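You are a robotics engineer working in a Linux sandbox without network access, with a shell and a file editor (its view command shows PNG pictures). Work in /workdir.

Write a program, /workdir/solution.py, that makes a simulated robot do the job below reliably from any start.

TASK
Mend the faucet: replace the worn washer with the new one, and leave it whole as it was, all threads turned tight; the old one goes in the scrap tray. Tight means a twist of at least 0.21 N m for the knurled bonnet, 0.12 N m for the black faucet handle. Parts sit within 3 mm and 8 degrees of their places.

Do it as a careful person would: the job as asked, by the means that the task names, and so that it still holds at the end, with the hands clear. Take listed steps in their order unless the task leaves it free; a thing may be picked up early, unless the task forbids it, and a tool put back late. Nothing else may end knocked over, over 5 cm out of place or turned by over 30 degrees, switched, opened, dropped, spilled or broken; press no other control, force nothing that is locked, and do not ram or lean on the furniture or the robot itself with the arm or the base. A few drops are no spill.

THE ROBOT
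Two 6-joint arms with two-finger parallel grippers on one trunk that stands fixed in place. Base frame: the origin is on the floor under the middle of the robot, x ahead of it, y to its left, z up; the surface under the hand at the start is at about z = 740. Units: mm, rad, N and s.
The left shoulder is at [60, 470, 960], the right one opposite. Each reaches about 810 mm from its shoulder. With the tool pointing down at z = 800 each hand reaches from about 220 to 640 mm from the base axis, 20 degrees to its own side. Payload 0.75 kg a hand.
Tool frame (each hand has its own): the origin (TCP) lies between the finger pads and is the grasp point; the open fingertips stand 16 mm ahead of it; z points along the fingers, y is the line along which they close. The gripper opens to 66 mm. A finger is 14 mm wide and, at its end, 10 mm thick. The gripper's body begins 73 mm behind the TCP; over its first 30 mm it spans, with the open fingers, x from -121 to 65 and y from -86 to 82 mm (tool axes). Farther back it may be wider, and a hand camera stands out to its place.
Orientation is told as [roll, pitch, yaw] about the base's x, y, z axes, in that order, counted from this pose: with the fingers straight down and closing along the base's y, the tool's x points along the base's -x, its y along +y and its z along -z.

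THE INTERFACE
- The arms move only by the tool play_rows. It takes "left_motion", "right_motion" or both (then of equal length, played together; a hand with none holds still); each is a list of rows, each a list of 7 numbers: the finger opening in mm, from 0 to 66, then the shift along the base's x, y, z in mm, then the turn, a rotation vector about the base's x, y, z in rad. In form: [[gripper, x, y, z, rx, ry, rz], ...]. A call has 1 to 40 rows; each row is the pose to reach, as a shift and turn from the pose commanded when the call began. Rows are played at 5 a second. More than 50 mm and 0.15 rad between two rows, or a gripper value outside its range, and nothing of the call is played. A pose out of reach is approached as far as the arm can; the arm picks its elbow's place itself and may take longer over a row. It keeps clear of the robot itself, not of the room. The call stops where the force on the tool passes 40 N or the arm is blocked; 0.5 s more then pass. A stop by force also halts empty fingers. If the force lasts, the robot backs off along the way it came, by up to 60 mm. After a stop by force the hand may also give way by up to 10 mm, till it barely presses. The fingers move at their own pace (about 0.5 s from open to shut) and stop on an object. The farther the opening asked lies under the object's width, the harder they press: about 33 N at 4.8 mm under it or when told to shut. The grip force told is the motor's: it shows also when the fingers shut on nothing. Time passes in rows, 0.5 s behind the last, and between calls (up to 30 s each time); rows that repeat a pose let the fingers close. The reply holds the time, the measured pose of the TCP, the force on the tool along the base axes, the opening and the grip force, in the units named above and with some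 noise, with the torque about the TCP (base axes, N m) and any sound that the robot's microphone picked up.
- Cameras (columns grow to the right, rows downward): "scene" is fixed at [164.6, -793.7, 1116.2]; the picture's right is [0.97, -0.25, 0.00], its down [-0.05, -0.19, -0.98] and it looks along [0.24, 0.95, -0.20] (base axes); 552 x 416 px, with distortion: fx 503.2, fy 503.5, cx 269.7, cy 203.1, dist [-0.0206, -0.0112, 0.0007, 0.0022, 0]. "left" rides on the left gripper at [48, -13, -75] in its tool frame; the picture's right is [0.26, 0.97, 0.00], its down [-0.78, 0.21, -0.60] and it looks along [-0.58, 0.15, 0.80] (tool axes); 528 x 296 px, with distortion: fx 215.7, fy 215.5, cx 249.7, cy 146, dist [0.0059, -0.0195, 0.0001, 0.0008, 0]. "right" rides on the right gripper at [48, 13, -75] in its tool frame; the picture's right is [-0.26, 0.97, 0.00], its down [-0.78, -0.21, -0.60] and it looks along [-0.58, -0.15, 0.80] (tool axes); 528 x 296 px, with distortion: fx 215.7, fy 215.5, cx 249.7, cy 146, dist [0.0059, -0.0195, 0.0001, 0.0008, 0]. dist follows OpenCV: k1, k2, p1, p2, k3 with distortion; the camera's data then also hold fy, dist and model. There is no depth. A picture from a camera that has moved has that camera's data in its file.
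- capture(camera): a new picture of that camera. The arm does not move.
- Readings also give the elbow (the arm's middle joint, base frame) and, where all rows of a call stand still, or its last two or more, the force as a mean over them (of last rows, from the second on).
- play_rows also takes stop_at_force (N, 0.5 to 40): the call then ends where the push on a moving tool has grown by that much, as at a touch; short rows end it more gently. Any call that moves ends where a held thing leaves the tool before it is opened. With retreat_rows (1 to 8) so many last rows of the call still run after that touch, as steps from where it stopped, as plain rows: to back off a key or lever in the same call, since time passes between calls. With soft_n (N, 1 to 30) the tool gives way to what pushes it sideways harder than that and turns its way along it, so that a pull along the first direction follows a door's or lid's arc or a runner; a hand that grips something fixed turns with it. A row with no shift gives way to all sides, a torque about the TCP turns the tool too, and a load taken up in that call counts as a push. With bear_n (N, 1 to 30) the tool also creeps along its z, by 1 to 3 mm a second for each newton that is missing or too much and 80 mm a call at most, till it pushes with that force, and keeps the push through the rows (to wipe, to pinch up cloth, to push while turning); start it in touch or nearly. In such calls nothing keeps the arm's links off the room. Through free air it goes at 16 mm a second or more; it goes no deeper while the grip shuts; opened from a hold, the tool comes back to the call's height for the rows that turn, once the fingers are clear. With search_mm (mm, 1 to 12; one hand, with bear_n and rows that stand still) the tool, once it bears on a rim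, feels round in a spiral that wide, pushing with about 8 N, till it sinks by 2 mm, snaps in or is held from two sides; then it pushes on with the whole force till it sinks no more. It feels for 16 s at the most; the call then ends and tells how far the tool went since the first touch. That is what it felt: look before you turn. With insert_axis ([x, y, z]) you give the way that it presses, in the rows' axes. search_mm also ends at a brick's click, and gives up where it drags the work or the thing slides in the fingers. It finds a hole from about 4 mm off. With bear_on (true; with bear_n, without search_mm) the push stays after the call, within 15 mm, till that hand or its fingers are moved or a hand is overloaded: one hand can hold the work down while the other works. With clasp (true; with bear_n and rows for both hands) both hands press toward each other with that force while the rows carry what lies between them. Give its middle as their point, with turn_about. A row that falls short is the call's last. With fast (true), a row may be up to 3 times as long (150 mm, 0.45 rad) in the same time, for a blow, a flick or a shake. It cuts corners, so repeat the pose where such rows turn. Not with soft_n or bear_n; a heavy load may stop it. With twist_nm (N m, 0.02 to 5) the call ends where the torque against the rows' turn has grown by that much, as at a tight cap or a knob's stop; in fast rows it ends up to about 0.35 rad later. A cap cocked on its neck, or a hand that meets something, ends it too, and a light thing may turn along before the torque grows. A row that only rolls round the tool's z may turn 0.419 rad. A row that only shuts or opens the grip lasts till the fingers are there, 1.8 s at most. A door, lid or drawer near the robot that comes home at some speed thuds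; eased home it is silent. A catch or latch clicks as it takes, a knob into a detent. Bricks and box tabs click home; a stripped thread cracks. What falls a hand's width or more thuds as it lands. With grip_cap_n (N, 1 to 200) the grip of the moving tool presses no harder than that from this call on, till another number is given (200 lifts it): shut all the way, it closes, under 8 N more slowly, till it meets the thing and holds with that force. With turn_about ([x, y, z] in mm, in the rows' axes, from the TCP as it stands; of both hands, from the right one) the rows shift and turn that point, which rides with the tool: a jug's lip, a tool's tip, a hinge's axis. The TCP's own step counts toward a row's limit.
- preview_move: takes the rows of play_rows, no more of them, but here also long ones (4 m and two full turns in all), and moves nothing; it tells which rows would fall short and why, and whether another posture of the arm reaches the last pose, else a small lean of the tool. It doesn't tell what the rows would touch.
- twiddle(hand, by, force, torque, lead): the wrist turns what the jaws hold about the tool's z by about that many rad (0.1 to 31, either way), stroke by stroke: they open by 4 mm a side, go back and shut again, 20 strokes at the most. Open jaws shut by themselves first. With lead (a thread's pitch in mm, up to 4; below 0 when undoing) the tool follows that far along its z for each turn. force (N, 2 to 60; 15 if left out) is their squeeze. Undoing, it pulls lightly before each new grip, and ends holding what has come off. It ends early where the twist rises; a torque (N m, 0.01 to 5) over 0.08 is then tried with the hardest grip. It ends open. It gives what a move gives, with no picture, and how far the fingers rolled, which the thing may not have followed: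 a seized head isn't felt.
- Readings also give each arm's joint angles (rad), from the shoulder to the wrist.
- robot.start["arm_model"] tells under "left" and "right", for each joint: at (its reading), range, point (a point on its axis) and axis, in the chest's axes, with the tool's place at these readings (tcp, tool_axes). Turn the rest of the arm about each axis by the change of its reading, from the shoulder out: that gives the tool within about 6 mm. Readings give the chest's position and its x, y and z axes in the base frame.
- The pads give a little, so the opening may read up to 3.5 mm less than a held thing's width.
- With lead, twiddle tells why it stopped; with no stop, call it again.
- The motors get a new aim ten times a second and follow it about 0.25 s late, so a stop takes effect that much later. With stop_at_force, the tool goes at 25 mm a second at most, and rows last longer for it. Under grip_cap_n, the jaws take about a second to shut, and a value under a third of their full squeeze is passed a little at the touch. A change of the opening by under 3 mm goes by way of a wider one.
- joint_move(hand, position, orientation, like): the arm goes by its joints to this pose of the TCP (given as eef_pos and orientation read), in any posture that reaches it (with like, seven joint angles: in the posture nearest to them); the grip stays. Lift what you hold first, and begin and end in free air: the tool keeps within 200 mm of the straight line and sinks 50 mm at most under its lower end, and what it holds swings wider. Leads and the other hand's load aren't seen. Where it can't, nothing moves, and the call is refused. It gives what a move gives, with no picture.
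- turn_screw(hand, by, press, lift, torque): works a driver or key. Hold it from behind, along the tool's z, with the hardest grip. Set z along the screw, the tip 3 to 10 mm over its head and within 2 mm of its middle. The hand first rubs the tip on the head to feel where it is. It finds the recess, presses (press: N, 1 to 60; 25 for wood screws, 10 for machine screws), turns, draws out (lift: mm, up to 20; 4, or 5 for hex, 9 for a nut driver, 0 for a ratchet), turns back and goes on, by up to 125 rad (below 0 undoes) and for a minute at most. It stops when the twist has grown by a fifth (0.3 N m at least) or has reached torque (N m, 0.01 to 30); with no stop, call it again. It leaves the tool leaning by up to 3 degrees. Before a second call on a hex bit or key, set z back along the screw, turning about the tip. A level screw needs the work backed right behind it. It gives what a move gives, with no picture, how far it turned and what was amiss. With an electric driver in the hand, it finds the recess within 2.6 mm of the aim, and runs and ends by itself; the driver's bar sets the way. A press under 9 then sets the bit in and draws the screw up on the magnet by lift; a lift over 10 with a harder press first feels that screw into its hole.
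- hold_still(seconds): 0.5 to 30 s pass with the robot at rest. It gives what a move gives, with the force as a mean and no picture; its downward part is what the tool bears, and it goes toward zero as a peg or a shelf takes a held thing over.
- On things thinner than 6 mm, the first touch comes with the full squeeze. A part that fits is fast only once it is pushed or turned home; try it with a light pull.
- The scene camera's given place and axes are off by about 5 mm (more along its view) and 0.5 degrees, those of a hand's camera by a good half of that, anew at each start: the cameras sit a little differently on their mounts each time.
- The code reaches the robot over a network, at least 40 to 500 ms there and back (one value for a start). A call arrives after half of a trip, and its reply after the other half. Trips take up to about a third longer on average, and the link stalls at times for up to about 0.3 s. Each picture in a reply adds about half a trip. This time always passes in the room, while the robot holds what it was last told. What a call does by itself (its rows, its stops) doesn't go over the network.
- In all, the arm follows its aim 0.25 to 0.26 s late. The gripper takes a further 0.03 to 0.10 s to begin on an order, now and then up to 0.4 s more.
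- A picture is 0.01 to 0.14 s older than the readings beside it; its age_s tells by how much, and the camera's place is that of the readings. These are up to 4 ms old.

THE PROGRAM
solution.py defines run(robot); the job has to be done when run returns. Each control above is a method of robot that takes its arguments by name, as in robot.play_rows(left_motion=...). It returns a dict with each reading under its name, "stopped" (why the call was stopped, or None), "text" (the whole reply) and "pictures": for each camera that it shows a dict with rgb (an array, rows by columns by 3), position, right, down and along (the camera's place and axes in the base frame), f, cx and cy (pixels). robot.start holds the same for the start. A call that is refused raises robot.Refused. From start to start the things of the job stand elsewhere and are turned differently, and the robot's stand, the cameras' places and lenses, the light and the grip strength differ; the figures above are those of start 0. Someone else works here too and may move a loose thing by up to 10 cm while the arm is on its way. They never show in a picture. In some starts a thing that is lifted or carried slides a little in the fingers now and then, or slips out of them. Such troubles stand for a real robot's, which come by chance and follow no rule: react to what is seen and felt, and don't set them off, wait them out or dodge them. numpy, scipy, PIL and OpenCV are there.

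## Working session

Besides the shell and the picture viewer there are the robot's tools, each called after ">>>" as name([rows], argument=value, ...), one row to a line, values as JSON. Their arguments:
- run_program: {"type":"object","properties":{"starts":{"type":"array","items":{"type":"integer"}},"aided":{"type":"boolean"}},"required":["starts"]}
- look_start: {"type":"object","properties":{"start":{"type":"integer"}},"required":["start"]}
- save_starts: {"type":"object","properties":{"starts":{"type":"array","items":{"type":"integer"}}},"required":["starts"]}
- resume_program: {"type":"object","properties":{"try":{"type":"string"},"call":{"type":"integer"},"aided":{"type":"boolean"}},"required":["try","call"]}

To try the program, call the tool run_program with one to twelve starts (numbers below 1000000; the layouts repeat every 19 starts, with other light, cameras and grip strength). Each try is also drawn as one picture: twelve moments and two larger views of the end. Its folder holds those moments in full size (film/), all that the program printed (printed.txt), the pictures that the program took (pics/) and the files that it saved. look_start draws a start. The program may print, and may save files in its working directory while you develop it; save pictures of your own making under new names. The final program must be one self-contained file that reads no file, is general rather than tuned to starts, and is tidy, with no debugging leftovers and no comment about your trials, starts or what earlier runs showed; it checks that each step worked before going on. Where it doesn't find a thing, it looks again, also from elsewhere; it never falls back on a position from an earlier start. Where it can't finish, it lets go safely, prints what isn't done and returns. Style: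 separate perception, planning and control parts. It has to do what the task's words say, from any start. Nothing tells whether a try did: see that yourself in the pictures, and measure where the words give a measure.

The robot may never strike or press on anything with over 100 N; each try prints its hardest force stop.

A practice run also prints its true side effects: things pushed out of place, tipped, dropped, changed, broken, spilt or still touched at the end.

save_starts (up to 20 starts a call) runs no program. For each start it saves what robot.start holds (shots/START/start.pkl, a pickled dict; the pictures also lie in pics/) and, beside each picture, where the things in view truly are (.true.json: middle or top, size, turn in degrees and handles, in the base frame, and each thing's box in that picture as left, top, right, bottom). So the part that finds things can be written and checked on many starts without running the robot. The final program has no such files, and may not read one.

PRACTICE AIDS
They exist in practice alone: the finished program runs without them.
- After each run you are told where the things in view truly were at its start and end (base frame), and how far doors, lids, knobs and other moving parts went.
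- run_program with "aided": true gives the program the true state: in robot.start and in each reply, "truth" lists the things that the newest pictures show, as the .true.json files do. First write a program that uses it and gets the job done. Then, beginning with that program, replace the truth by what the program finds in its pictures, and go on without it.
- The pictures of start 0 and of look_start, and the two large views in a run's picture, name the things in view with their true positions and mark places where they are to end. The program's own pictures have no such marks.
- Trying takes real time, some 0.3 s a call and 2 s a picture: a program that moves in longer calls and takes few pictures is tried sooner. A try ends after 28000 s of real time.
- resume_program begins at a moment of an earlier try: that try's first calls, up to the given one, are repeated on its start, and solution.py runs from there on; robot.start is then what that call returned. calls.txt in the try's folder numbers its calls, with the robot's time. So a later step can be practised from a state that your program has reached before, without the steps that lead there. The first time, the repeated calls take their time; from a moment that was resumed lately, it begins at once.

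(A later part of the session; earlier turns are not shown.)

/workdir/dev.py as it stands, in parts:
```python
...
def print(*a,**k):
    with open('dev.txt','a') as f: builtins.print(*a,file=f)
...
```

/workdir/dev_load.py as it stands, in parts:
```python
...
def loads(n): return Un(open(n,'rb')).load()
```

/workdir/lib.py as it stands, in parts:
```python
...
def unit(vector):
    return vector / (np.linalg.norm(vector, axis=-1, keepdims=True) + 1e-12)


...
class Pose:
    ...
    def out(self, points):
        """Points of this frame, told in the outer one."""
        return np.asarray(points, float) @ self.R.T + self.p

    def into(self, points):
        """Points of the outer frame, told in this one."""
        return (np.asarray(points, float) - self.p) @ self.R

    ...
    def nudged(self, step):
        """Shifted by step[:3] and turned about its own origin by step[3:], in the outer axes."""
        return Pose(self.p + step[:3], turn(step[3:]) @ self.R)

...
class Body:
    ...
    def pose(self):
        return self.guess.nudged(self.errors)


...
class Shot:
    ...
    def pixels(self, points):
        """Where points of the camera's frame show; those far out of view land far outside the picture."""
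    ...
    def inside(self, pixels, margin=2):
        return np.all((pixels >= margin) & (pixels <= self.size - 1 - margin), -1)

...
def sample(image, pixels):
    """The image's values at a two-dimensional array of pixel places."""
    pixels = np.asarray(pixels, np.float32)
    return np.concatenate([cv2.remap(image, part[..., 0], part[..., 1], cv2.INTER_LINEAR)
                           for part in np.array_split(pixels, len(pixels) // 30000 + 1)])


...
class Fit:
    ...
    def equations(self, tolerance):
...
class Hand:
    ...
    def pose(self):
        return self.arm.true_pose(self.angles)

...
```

View /workdir/v/m.png

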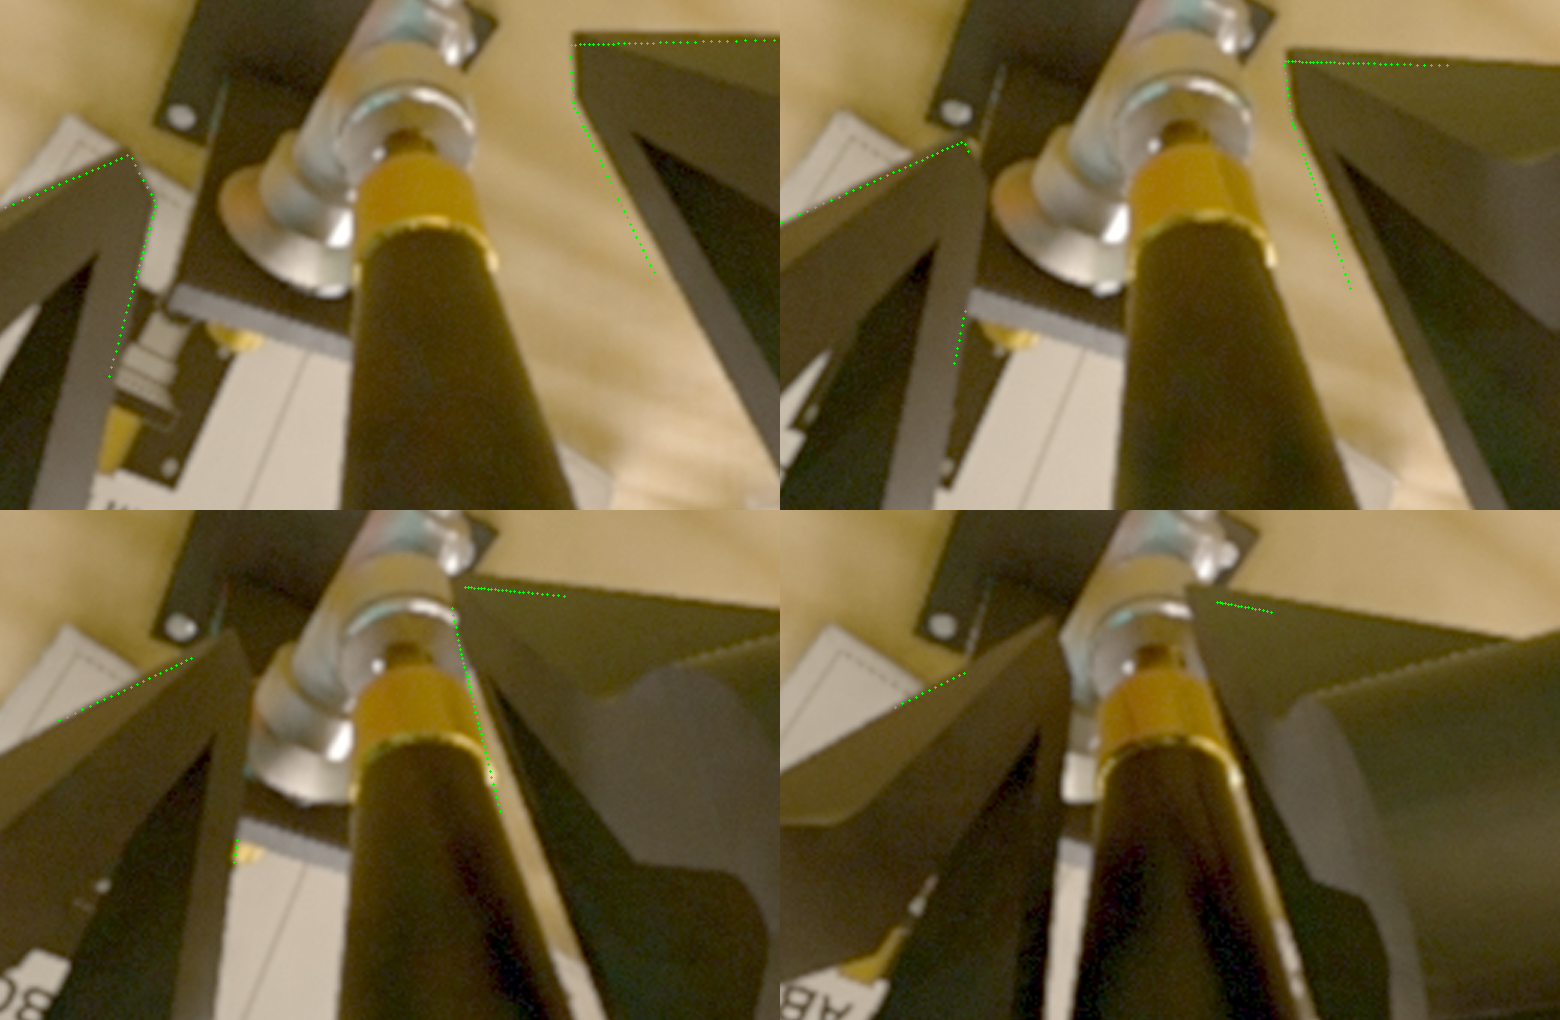

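```bash
cd /workdir; cat > t6.py <<'EOF'
from off import *; import dev_load, glob
from scipy.optimize import least_squares
R=[]
for d in sorted(glob.glob('runs/011*')):
    j=dev_load.loads(d+'/ck.pkl'); arm=j.h.arm
    C=np.linalg.inv(j.fit.equations(1.0)[0])[6:12,6:12]*2.0**2
    R.append((d,arm,j.fit.shots,arm.errors[6:].copy(),np.linalg.inv(np.linalg.cholesky(C)))); print(d,arm.errors[6:9],np.sqrt(np.diag(C))[:3])
g0=np.array([9.5,0,13, -1,0,13, 19,10,-20, -6,1.5,-20.])
def segs(g):
    A,B,C,D=g.reshape(4,3); return [(A,C,(1,0,0),.08,.8),(A,B,(0,-1,1),.2,.8),(B,D,(-1,-1,0),.1,1.0)]
def pts(g,side,w):
    P=[];T=[]
    for (a,b,o,t0,t1),n in zip(segs(g),(14,4,14)):
        P.append(a+np.linspace(t0,t1,n)[:,None]*(b-a)); T.append(np.tile(unit(b-a),(n,1)))
    f=np.array([1,side,1]); return (np.concatenate(P)+(0,w/2,0))*f,np.concatenate(T)*f
def match(g,E,reach):
    M=[]
    for (d,arm,S,e0,L),e in zip(R,E):
        mt=arm.told_mount.nudged(e); m=[]
        for s in S[::2]+S[-3:]:
            w=2*s.fingers[1].pose.p[1]
            for side in (-1,1):
                P,T=pts(g,side,w); u=s.pixels(mt.into(P)); t=unit(s.pixels(mt.into(P+.1*T))-u); n=t[:,::-1]*[1,-1]
                mid=s.pixels(mt.into((np.array([8,w/2+4,-10])*[1,side,1])[None])); n*=np.sign(((u-mid)*n).sum(1,keepdims=True))
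                st=np.arange(-reach,reach+.01,.25); pr=sample(s.smooth,u[:,None]+st[:,None]*n[:,None]).mean(2); sl=pr[:,4:]-pr[:,:-4]
                k=sl.argmax(1); ok=(sl.max(1)>.07)&(k>0)&(k<sl.shape[1]-1)&s.inside(u,6)
                if side*arm.told_mount.p[1]>0 and w<40: ok[14:]=False
                m.append((s,side,w,ok,u+st[2:-2][k][:,None]*n,n))
        M.append(m)
    return M
def res(x,M):
    g=x[:12]; out=[(g[[8,11]]+20)*100,(g-g0)/5]
    for (d,arm,S,e0,L),e,m in zip(R,x[12:].reshape(-1,6),M):
        mt=arm.told_mount.nudged(e); out.append(L@(e-e0))
        for s,side,w,ok,tu,n in m:
            r=((s.pixels(mt.into(pts(g,side,w)[0]))-tu)*n).sum(1)[ok]; out.append(r/(1+(r/.7)**2)**.25*(.5 if w>60 else 1))
    return np.concatenate(out)
x=np.r_[g0,np.concatenate([r[3] for r in R])]
for reach in (7,5,3,2):
    M=match(x[:12],x[12:].reshape(-1,6),reach); o=least_squares(res,x,args=(M,),x_scale=np.r_[np.ones(12),np.tile([1,1,1,.005,.005,.005],len(R))],max_nfev=6); x=o.x
    print(x[:12].reshape(4,3).tolist(),np.std(o.fun),len(o.fun))
print(np.sqrt(np.diag(np.linalg.inv(o.jac.T@o.jac)))[:12])
for r,e in zip(R,x[12:].reshape(-1,6)): print(r[0],e[:3],e[:3]-r[3][:3],np.degrees(e[3:]-r[3][3:]))
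EOF
time OMP_NUM_THREADS=1 python t6.py
```

```text
runs/011_start1 [ 2.52 -1.97 -3.13] [0.4  0.69 1.07]
runs/011_start11 [-3.73  1.05 -0.58] [0.35 0.61 0.89]
runs/011_start14 [ 2.53  0.41 -2.15] [0.34 0.67 0.83]
runs/011_start17 [ 0.45 -0.63 -6.03] [0.37 0.67 0.93]
runs/011_start20 [ 3.38 -2.89 -3.55] [0.4  0.69 1.05]
runs/011_start4 [2.95 3.55 0.57] [0.39 0.67 0.9 ]
runs/011_start5 [-5.46 -1.23  3.5 ] [0.33 0.58 0.91]
runs/011_start8 [-2.68 -1.03 -1.18] [0.4  0.65 0.9 ]
[[9.080334685272716, 0.563758550952595, 15.569545414206349], [-0.46199766006560117, -0.013981273023082396, 13.62150678224035], [16.76358574129057, 15.459043039669535, -19.99999706568407], [-11.22930265000864, 3.000600783644997, -19.999998341626846]] 0.31625222420330756 2192
[[9.254876365593617, 0.5327054984627744, 15.267792327481871], [-0.2476780406071976, -0.08331978637533209, 13.523346348201919], [16.042638262439393, 16.707284423168232, -19.99999180396401], [-12.444470241845304, 3.360690386804597, -19.99999198891959]] 0.2760854776311463 2323
[[9.0778552468069, 0.6063799442739182, 15.627897006476449], [-0.3084322911603084, -0.0764574366114977, 13.331106848722566], [16.06734537801899, 16.64181429354484, -19.999990228113976], [-12.452248533874739, 3.379281289763653, -19.999989839209604]] 0.2229592090608701 2291
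[[9.192008118150591, 0.552816051166009, 15.325530275797318], [-0.28514687145273615, -0.0626709457105537, 13.511895455390967], [16.053170969214978, 16.719428873346256, -19.999990010000953], [-12.414549041319882, 3.356618243275017, -19.99998994083083]] 0.21206831300176102 2275
[0.28 0.17 0.68 0.27 0.11 0.6  0.21 0.46 0.01 0.34 0.13 0.01]
runs/011_start1 [ 2.62 -2.01 -3.16] [ 0.1  -0.04 -0.02] [ 0.01 -0.   -0.24]
runs/011_start11 [-3.81  0.97 -0.29] [-0.07 -0.09  0.3 ] [-0.01  0.01  0.23]
runs/011_start14 [ 2.17  0.74 -2.48] [-0.36  0.33 -0.34] [-0.01  0.02  0.6 ]
runs/011_start17 [ 0.39 -1.11 -6.07] [-0.06 -0.47 -0.04] [-0.01  0.01 -0.01]
runs/011_start20 [ 3.39 -3.07 -4.27] [ 0.01 -0.18 -0.73] [-0.    0.01 -0.26]
runs/011_start4 [2.96 3.14 0.56] [ 0.02 -0.41 -0.01] [-0.01  0.01 -0.  ]
runs/011_start5 [-5.34 -1.45  3.78] [ 0.12 -0.23  0.29] [ 0.01 -0.    0.13]
runs/011_start8 [-2.87 -1.64 -0.32] [-0.19 -0.61  0.85] [-0.03  0.03  0.1 ]
real	1m26.230s
user	1m23.857s
sys	0m2.099s
```

```bash
cd /workdir; ls; wc -l src/*.py *.py
```

```text
ba0.py
build.py
common.py
dev.py
dev_load.py
devbase.py
dims.json
dims.py
edge0.py
fit0.py
fits.pkl
fric.py
kin0.py
lib.py
mont.py
off.py
old_parts.py
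pics
plot.py
pv.py
runs
shots
solution.py
src
start0
t1.py
t2.py
t3.py
t4.py
t5.py
t6.py
v
views0.pkl
views1.pkl
x0.py
x1.py
x2.py
   182 src/10_geometry.py
   137 src/20_shapes.py
    53 src/25_parts.py
   285 src/30_vision.py
    35 src/40_finding.py
   163 src/50_control.py
    91 src/60_planning.py
    76 ba0.py
     5 build.py
    28 common.py
    47 dev.py
     5 dev_load.py
    30 devbase.py
    65 dims.py
   124 edge0.py
    33 fit0.py
    34 fric.py
    26 kin0.py
   946 lib.py
    19 mont.py
    30 off.py
    42 old_parts.py
    15 plot.py
     9 pv.py
  1068 solution.py
    15 t1.py
    10 t2.py
    13 t3.py
    14 t4.py
     5 t5.py
    43 t6.py
    32 x0.py
    37 x1.py
    15 x2.py
  3732 total
```

```bash
cd /workdir; cat src/10_geometry.py src/20_shapes.py src/25_parts.py
```

```text
"""Mend a beer faucet: take off handle and bonnet, change the washer, screw all tight again.

The arms' readings are several degrees off and their joints stick, so the program first
calibrates a hand against the faucet's known shape, then does every grasp and insertion
from fresh pictures, with a servo that learns each joint's dead band.

Parts of the file: geometry, shapes, perception, control, planning, the job.
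Units: mm, rad, N and s, in the base frame unless something else is said.
"""
import cv2
import numpy as np
from scipy.spatial import ConvexHull

# =====================================================================================
# Geometry
# =====================================================================================

X, Y, Z = np.eye(3)
TOOL_DOWN = np.diag([-1.0, 1.0, -1.0])  # the tool's axes at roll = pitch = yaw = 0


class Trouble(Exception):
    """A step has not worked."""


def unit(vector):
    return vector / (np.linalg.norm(vector, axis=-1, keepdims=True) + 1e-12)


def length(vector):
    return float(np.linalg.norm(vector))


def turn(vector):
    """The rotation matrix of a rotation vector."""
    return cv2.Rodrigues(np.asarray(vector, float))[0]


def turn_vector(matrix):
    """The rotation vector of a rotation matrix."""
    sine = 0.5 * np.array([matrix[2, 1] - matrix[1, 2], matrix[0, 2] - matrix[2, 0], matrix[1, 0] - matrix[0, 1]])
    angle = np.arctan2(length(sine), 0.5 * (np.trace(matrix) - 1))
    return unit(sine) * angle if angle < 3 else cv2.Rodrigues(matrix)[0].ravel()


def wrap(angle):
    return (angle + np.pi) % (2 * np.pi) - np.pi


class Pose:
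    """A place p and the axes R (as columns) of one frame in another."""

    def __init__(self, p=(0, 0, 0), R=np.eye(3)):
        self.p = np.array(p, float)
        self.R = np.array(R, float)

    def __matmul__(self, other):
        return Pose(self.p + self.R @ other.p, self.R @ other.R)

    def inverse(self):
        return Pose(-self.R.T @ self.p, self.R.T)

    def out(self, points):
        """Points of this frame, told in the outer one."""
        return np.asarray(points, float) @ self.R.T + self.p

    def into(self, points):
        """Points of the outer frame, told in this one."""
        return (np.asarray(points, float) - self.p) @ self.R

    def shifted(self, shift):
        return Pose(self.p + shift, self.R)

    def nudged(self, step):
        """Shifted by step[:3] and turned about its own origin by step[3:], in the outer axes."""
        return Pose(self.p + step[:3], turn(step[3:]) @ self.R)

    def step_to(self, other):
        return np.r_[other.p - self.p, turn_vector(other.R @ self.R.T)]

    @property
    def tilt(self):
        """The angle between its z and the outer z."""
        return float(np.arccos(np.clip(self.R[2, 2], -1, 1)))

    @property
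    def yaw(self):
        return float(np.arctan2(self.R[1, 0], self.R[0, 0]))


def upright(place, yaw=0.0):
    return Pose(place, turn(yaw * Z))


def tool_pose(place, yaw=0.0, lean=0.0):
    """The tool pointing down, its camera looking toward yaw; lean swings the fingers that way too."""
    return Pose(place, turn(yaw * Z) @ turn(-lean * Y) @ TOOL_DOWN)


class Arm:
    """An arm's chain of six joints, with the errors of its readings as far as they are known."""

    JOINTS = [0, 1, 3, 4, 5, 6]  # the readings hold a seventh joint that does not move
    OFFSET_SPREAD = [0.015, 0.015, 0.02, 0.05, 0.05, 0.06]
    MOUNT_SPREAD = [3.0, 3.0, 3.0, 0.006, 0.006, 0.006]

    def __init__(self, model, chest, camera):
        self.points = chest.out(np.array(model["point"])[self.JOINTS])
        self.axes = unit(np.array(model["axis"])[self.JOINTS] @ chest.R.T)
        self.home = np.array(model["at"])[self.JOINTS]
        self.limits = np.array(model["range"])[self.JOINTS]
        self.tool = chest @ Pose(model["tcp"], nearest_rotation(np.array(model["tool_axes"]).T))
        self.shoulder, elbow, wrist = self.points[[1, 2, 4]]
        self.upper, self.fore = length(elbow - self.shoulder), length(wrist - elbow)
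        self.wrist = self.tool.into(wrist)
        self.told_mount = self.tool.inverse() @ camera
        self.errors = np.zeros(12)  # six joint offsets, then the camera's shift and turn on the tool
        self.spread = np.r_[self.OFFSET_SPREAD, self.MOUNT_SPREAD]

    @property
    def mount(self):
        return self.told_mount.nudged(self.errors[6:])

    def chain(self, angles):
        """The tool's pose at these joint angles, and its shift and turn per radian of each joint."""
        R, shift = np.eye(3), np.zeros(3)
        axes, points = np.empty((6, 3)), np.empty((6, 3))
        for k, (axis, point, angle) in enumerate(zip(self.axes, self.points, angles - self.home)):
            axes[k], points[k] = R @ axis, R @ point + shift
            R = R @ turn(axis * angle)
            shift = points[k] - R @ point
        tool = Pose(shift, R) @ self.tool
        return tool, np.c_[np.cross(axes, tool.p - points), axes].T

    def solve(self, pose, seed):
        """The joint angles next to seed at which the chain ends in pose; None if there are none."""
        angles = np.array(seed, float)
        for _ in range(40):
            tool, rates = self.chain(angles)
            miss = tool.step_to(pose)
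            if length(miss[:3]) < 0.01 and length(miss[3:]) < 1e-4:
                return angles
            step = np.linalg.solve(rates, miss)
            angles += step * min(1.0, 0.3 / np.abs(step).max())
        return None

    def true_pose(self, angles):
        return self.chain(angles + self.errors[:6])[0]

    def stretch(self, pose):
        """How far the wrist is from the shoulder with the tool at pose, less the most that it can be."""
        return length(pose.out(self.wrist) - self.shoulder) - self.upper - self.fore

    def angles_for(self, pose, seed=None):
        """The readings at which the tool truly is at pose, elbow up; None where it does not reach."""
        if self.stretch(pose) > -1.0:
            return None
        angles = self.solve(pose, self.seed(pose) if seed is None else seed + self.errors[:6])
        if angles is None:
            return None
        angles -= self.errors[:6]
        inside = np.all((angles > self.limits[:, 0] + 0.05) & (angles < self.limits[:, 1] - 0.05))
        return angles if inside and angles[4] > 0.2 else None

    def bearing(self, place):
        """The direction from the shoulder to a place, seen from above."""
        return float(np.arctan2(*(place - self.shoulder)[1::-1]))

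    def seed(self, pose):
        """Rough joint angles for a pose: the home posture, swung round to it."""
        swing = wrap(self.bearing(pose.out(self.wrist)) - self.bearing(self.points[4]))
        roll = wrap(Pose(R=pose.R @ TOOL_DOWN).yaw - Pose(R=self.tool.R @ TOOL_DOWN).yaw - swing)
        angles = self.home + [swing * np.sign(self.axes[0, 2]), 0, 0, 0, -0.4, roll * np.sign(self.axes[5, 2])]
        angles[5] = wrap(angles[5])
        return angles


def nearest_rotation(matrix):
    left, _, right = np.linalg.svd(matrix)
    return left @ right


# =====================================================================================
# Shapes
# =====================================================================================
# A solid can hide points from an eye and give its outline as points, tangents and outward
# directions. Its "look" tells how the outline shows: DARK or BRIGHT against what lies
# behind it, EITHER, or None where the solid only hides other things.

DARK, BRIGHT, EITHER = 1, -1, 0
SKIN = 0.3  # a solid hides only what lies this far behind its surface


def spaced(start, end, step):
    count = max(1, int(round(length(end - start) / step)))
    return start + ((np.arange(count) + 0.5) / count)[:, None] * (end - start)


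def gathered(pieces):
    """Join (points, tangents, outward) pieces, in which a single direction stands for all points."""
    if not pieces:
        return np.zeros((3, 0, 3))
    return [np.concatenate([np.broadcast_to(piece[k], piece[0].shape) for piece in pieces]) for k in range(3)]


class Hull:
    """The convex hull of some corners."""

    def __init__(self, corners, look=None):
        self.corners, self.look = np.array(corners, float), look
        self.middle = self.corners.mean(0)
        hull = ConvexHull(self.corners)
        self.planes, self.triangles = hull.equations, self.corners[hull.simplices]
        self.edges = [(*np.sort(np.delete(hull.simplices[face], k)), face, other)
                      for face, others in enumerate(hull.neighbors)
                      for k, other in enumerate(others)
                      if face < other and self.planes[face, :3] @ self.planes[other, :3] < 0.9999]
        self.edges.sort()

    def hides(self, eye, points):
        start = self.planes[:, :3] @ eye + self.planes[:, 3] + SKIN
        rate = (points - eye) @ self.planes[:, :3].T + 1e-12
        cross = -start / rate
        return np.where(rate < 0, cross, 0).max(1, initial=0) < np.where(rate > 0, cross, 1).min(1, initial=1)

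    def outline(self, eye, step):
        facing = self.planes[:, :3] @ eye + self.planes[:, 3] > 0
        return gathered([(spaced(self.corners[a], self.corners[b], step), unit(self.corners[b] - self.corners[a]),
                          self.planes[face, :3] + self.planes[other, :3])
                         for a, b, face, other in self.edges if facing[face] != facing[other]])

    def surface(self, step):
        return np.concatenate([self.corners] + [spaced(start, start + (c - b) * length(start - a) / length(b - a), step)
                                                for a, b, c in self.triangles for start in spaced(a, b, step)])


def box(low, high, look=None):
    return Hull([(x, y, z) for x in (low[0], high[0]) for y in (low[1], high[1]) for z in (low[2], high[2])], look)


class Lathe:
    """A convex turned shape: (radius, height) pairs along the z of a frame.

    The outline of an end that is joined to another solid is left out. With creases, the
    rings show also where they lie in front of the shape.
    """

    def __init__(self, profile, look=None, frame=Pose(), joined=(), creases=False):
        self.profile, self.look, self.frame = np.array(profile, float), look, frame
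        self.joined, self.creases = joined, creases
        self.middle = frame.out(self.profile[:, 1].mean() * Z)
        slopes = np.diff(self.profile, axis=0)
        self.normals = unit(np.r_[[(0, -1)], np.c_[slopes[:, 1], -slopes[:, 0]], [(0, 1)]])

    def hides(self, eye, points):
        eye = self.frame.into(eye)
        ray = self.frame.into(points) - eye + 1e-9
        hidden = np.zeros(len(ray), bool)
        bottom, top = self.profile[0, 1] + SKIN, self.profile[-1, 1] - SKIN
        for (r0, h0), (r1, h1) in zip(self.profile[:-1], self.profile[1:]):
            ends = np.clip((np.array([[max(h0, bottom)], [min(h1, top)]]) - eye[2]) / ray[:, 2], 0, 1)
            near, far = ends.min(0), ends.max(0)
            flare = (r1 - r0) / (h1 - h0)
            radius = r0 - SKIN + flare * (eye[2] - h0)
            a = ray[:, 0] ** 2 + ray[:, 1] ** 2 - (flare * ray[:, 2]) ** 2 + 1e-12
            b = ray[:, :2] @ eye[:2] - radius * flare * ray[:, 2]
            along = np.array([near, far, np.clip(-b / a, near, far)])
            hidden |= (far > near) & ((a * along ** 2 + 2 * b * along).min(0) + eye[:2] @ eye[:2] < radius ** 2)
        return hidden

    def outline(self, eye, step):
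        eye = self.frame.into(eye)
        bearing, pieces = np.arctan2(eye[1], eye[0]), []
        for k, (radius, height) in enumerate(self.profile):
            if k in self.joined:
                continue
            radial = circle(radius, step)
            points = radius * radial + height * Z
            below, above = [normal[0] * radial + normal[1] * Z for normal in self.normals[k:k + 2]]
            facing = [((eye - points) * normals).sum(1) > 0 for normals in (below, above)]
            edge = facing[0] | facing[1] if self.creases else facing[0] ^ facing[1]
            pieces.append((points[edge], np.cross(Z, radial[edge]), (below + above)[edge]))
        for (r0, h0), (r1, h1), normal in zip(self.profile[:-1], self.profile[1:], self.normals[1:]):
            cosine = (r0 - (eye[2] - h0) * normal[1] / normal[0]) / (length(eye[:2]) + 1e-9)
            for side in (-1, 1) if abs(cosine) < 1 else ():
                radial = turn((bearing + side * np.arccos(cosine)) * Z)[:, 0]
                start, end = r0 * radial + h0 * Z, r1 * radial + h1 * Z
                pieces.append((spaced(start, end, step), unit(end - start), normal[0] * radial + normal[1] * Z))
        points, tangents, outward = gathered(pieces)
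        return self.frame.out(points), tangents @ self.frame.R.T, outward @ self.frame.R.T

    def surface(self, step):
        rings = np.concatenate([self.profile] + [spaced(a, b, step) for a, b in zip(self.profile, self.profile[1:])])
        return self.frame.out(np.concatenate([radius * circle(radius, step) + height * Z for radius, height in rings]))


def circle(radius, step):
    angles = np.linspace(0, 2 * np.pi, max(8, int(2 * np.pi * radius / step)), endpoint=False)
    return np.c_[np.cos(angles), np.sin(angles), np.zeros_like(angles)]


class Rim:
    """A circle on a level face, such as a hole's mouth; look is that of its inside."""

    def __init__(self, radius, middle, look, facing=1):
        self.radius, self.middle, self.look, self.facing = radius, np.array(middle, float), look, facing

    def hides(self, eye, points):
        return np.zeros(len(points), bool)

    def outline(self, eye, step):
        radial = circle(self.radius, step)
        seen = (eye[2] - self.middle[2]) * self.facing > 0
        return gathered([(self.middle + self.radius * radial, np.cross(Z, radial), radial)] if seen else [])

    def surface(self, step):
        return np.zeros((0, 3))


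# The faucet's frame has its origin on the table under the stem, and x from the spout to the
# back. A loose part's frame has its origin in the middle of its foot.

LEVEL_AXIS = Pose((0, 0, 85), turn(np.pi / 2 * Y))
STEM_TOP = 156.0
STAND = [
    box((0, -50, 0), (100, 50, 4), DARK),  # the plate
    box((59, -30, 3), (70, 30, 119), DARK),  # the upright
    *[Rim(3.7, (x, y, 5), BRIGHT) for x in (10, 90) for y in (-40, 40)],  # screws
    Lathe([(12, -15), (12, 35.6)], EITHER, LEVEL_AXIS, joined=(0, 1)),  # the body
    Lathe([(16, 35.6), (16, 47.6)], EITHER, LEVEL_AXIS, joined=(1,)),  # the collar
    Lathe([(15, 47.6), (24, 57), (24, 59)], EITHER, LEVEL_AXIS, joined=(0,)),  # the flange
    Lathe([(10.8, 70), (10.8, 106.5)], EITHER, LEVEL_AXIS, joined=(0,)),  # the shank
    Hull([(x, y, z) for y in (-7, 7) for x, z in [(-47, 40), (-33, 36), (-36, 78), (-15, 90), (-15, 72)]]),  # the spout
    Lathe([(10.5, 85), (10.5, 112)]),  # the neck
    Lathe([(4.1, 112), (4.1, STEM_TOP)], EITHER, joined=(0,)),  # the stem
]
LEAFLET_NEAREST, LEAFLET_HEIGHT = 135.0, 280.0


def handle_solids(z=0.0):
    return [Lathe([(11.5, z), (11.5, z + 18.7)], EITHER), Lathe([(10, z + 18.7), (13.9, z + 65), (9.5, z + 73.5)], DARK)]


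def ring_solids(radius, height, top_hole, foot_hole, z=0.0):
    return [Lathe([(radius, z), (radius, z + height)], EITHER, creases=True),
            Rim(top_hole, (0, 0, z + height), EITHER), Rim(foot_hole, (0, 0, z), EITHER, facing=-1)]


def bonnet_solids(z=0.0):
    return ring_solids(14.7, 19.5, 6.0, 11.5, z)


def washer_solids(z=0.0):
    return ring_solids(9.9, 8.0, 5.7, 5.7, z)


WHOLE_FAUCET = STAND + bonnet_solids(104) + handle_solids(140)
TABLE_Z = 740.0


def finger_solids(side, g=dict(tx0=-1.2, tx1=8.0, tz=13.0, ix0=-6.5, ix1=18.5, ox1=17.5, oy=10.0)):
    tip = [(g['tx0'], 0, g['tz']), (g['tx1'], 0, g['tz'])]
    waist = [(g['ix0'], 0, -20), (g['ix1'], 0, -20), (g['ox1'], g['oy'], -20), (-3, 8, -20)]
    root = [(-13, 0, -55), (30, 0, -50), (26, 18, -48), (-8, 18, -55)]
    drum = [(x, y, z) for y in (0, 50) for x, z in [(30, -50), (35, -55), (38, -63), (-15, -72), (30, -72), (-13, -55)]]
    flip = [1, side, 1]
    return [Hull(np.array(tip + waist) * flip, DARK), Hull(np.array(waist + root) * flip), Hull(np.array(drum) * flip)]


FINGERS = {side: finger_solids(side) for side in (-1, 1)}
```

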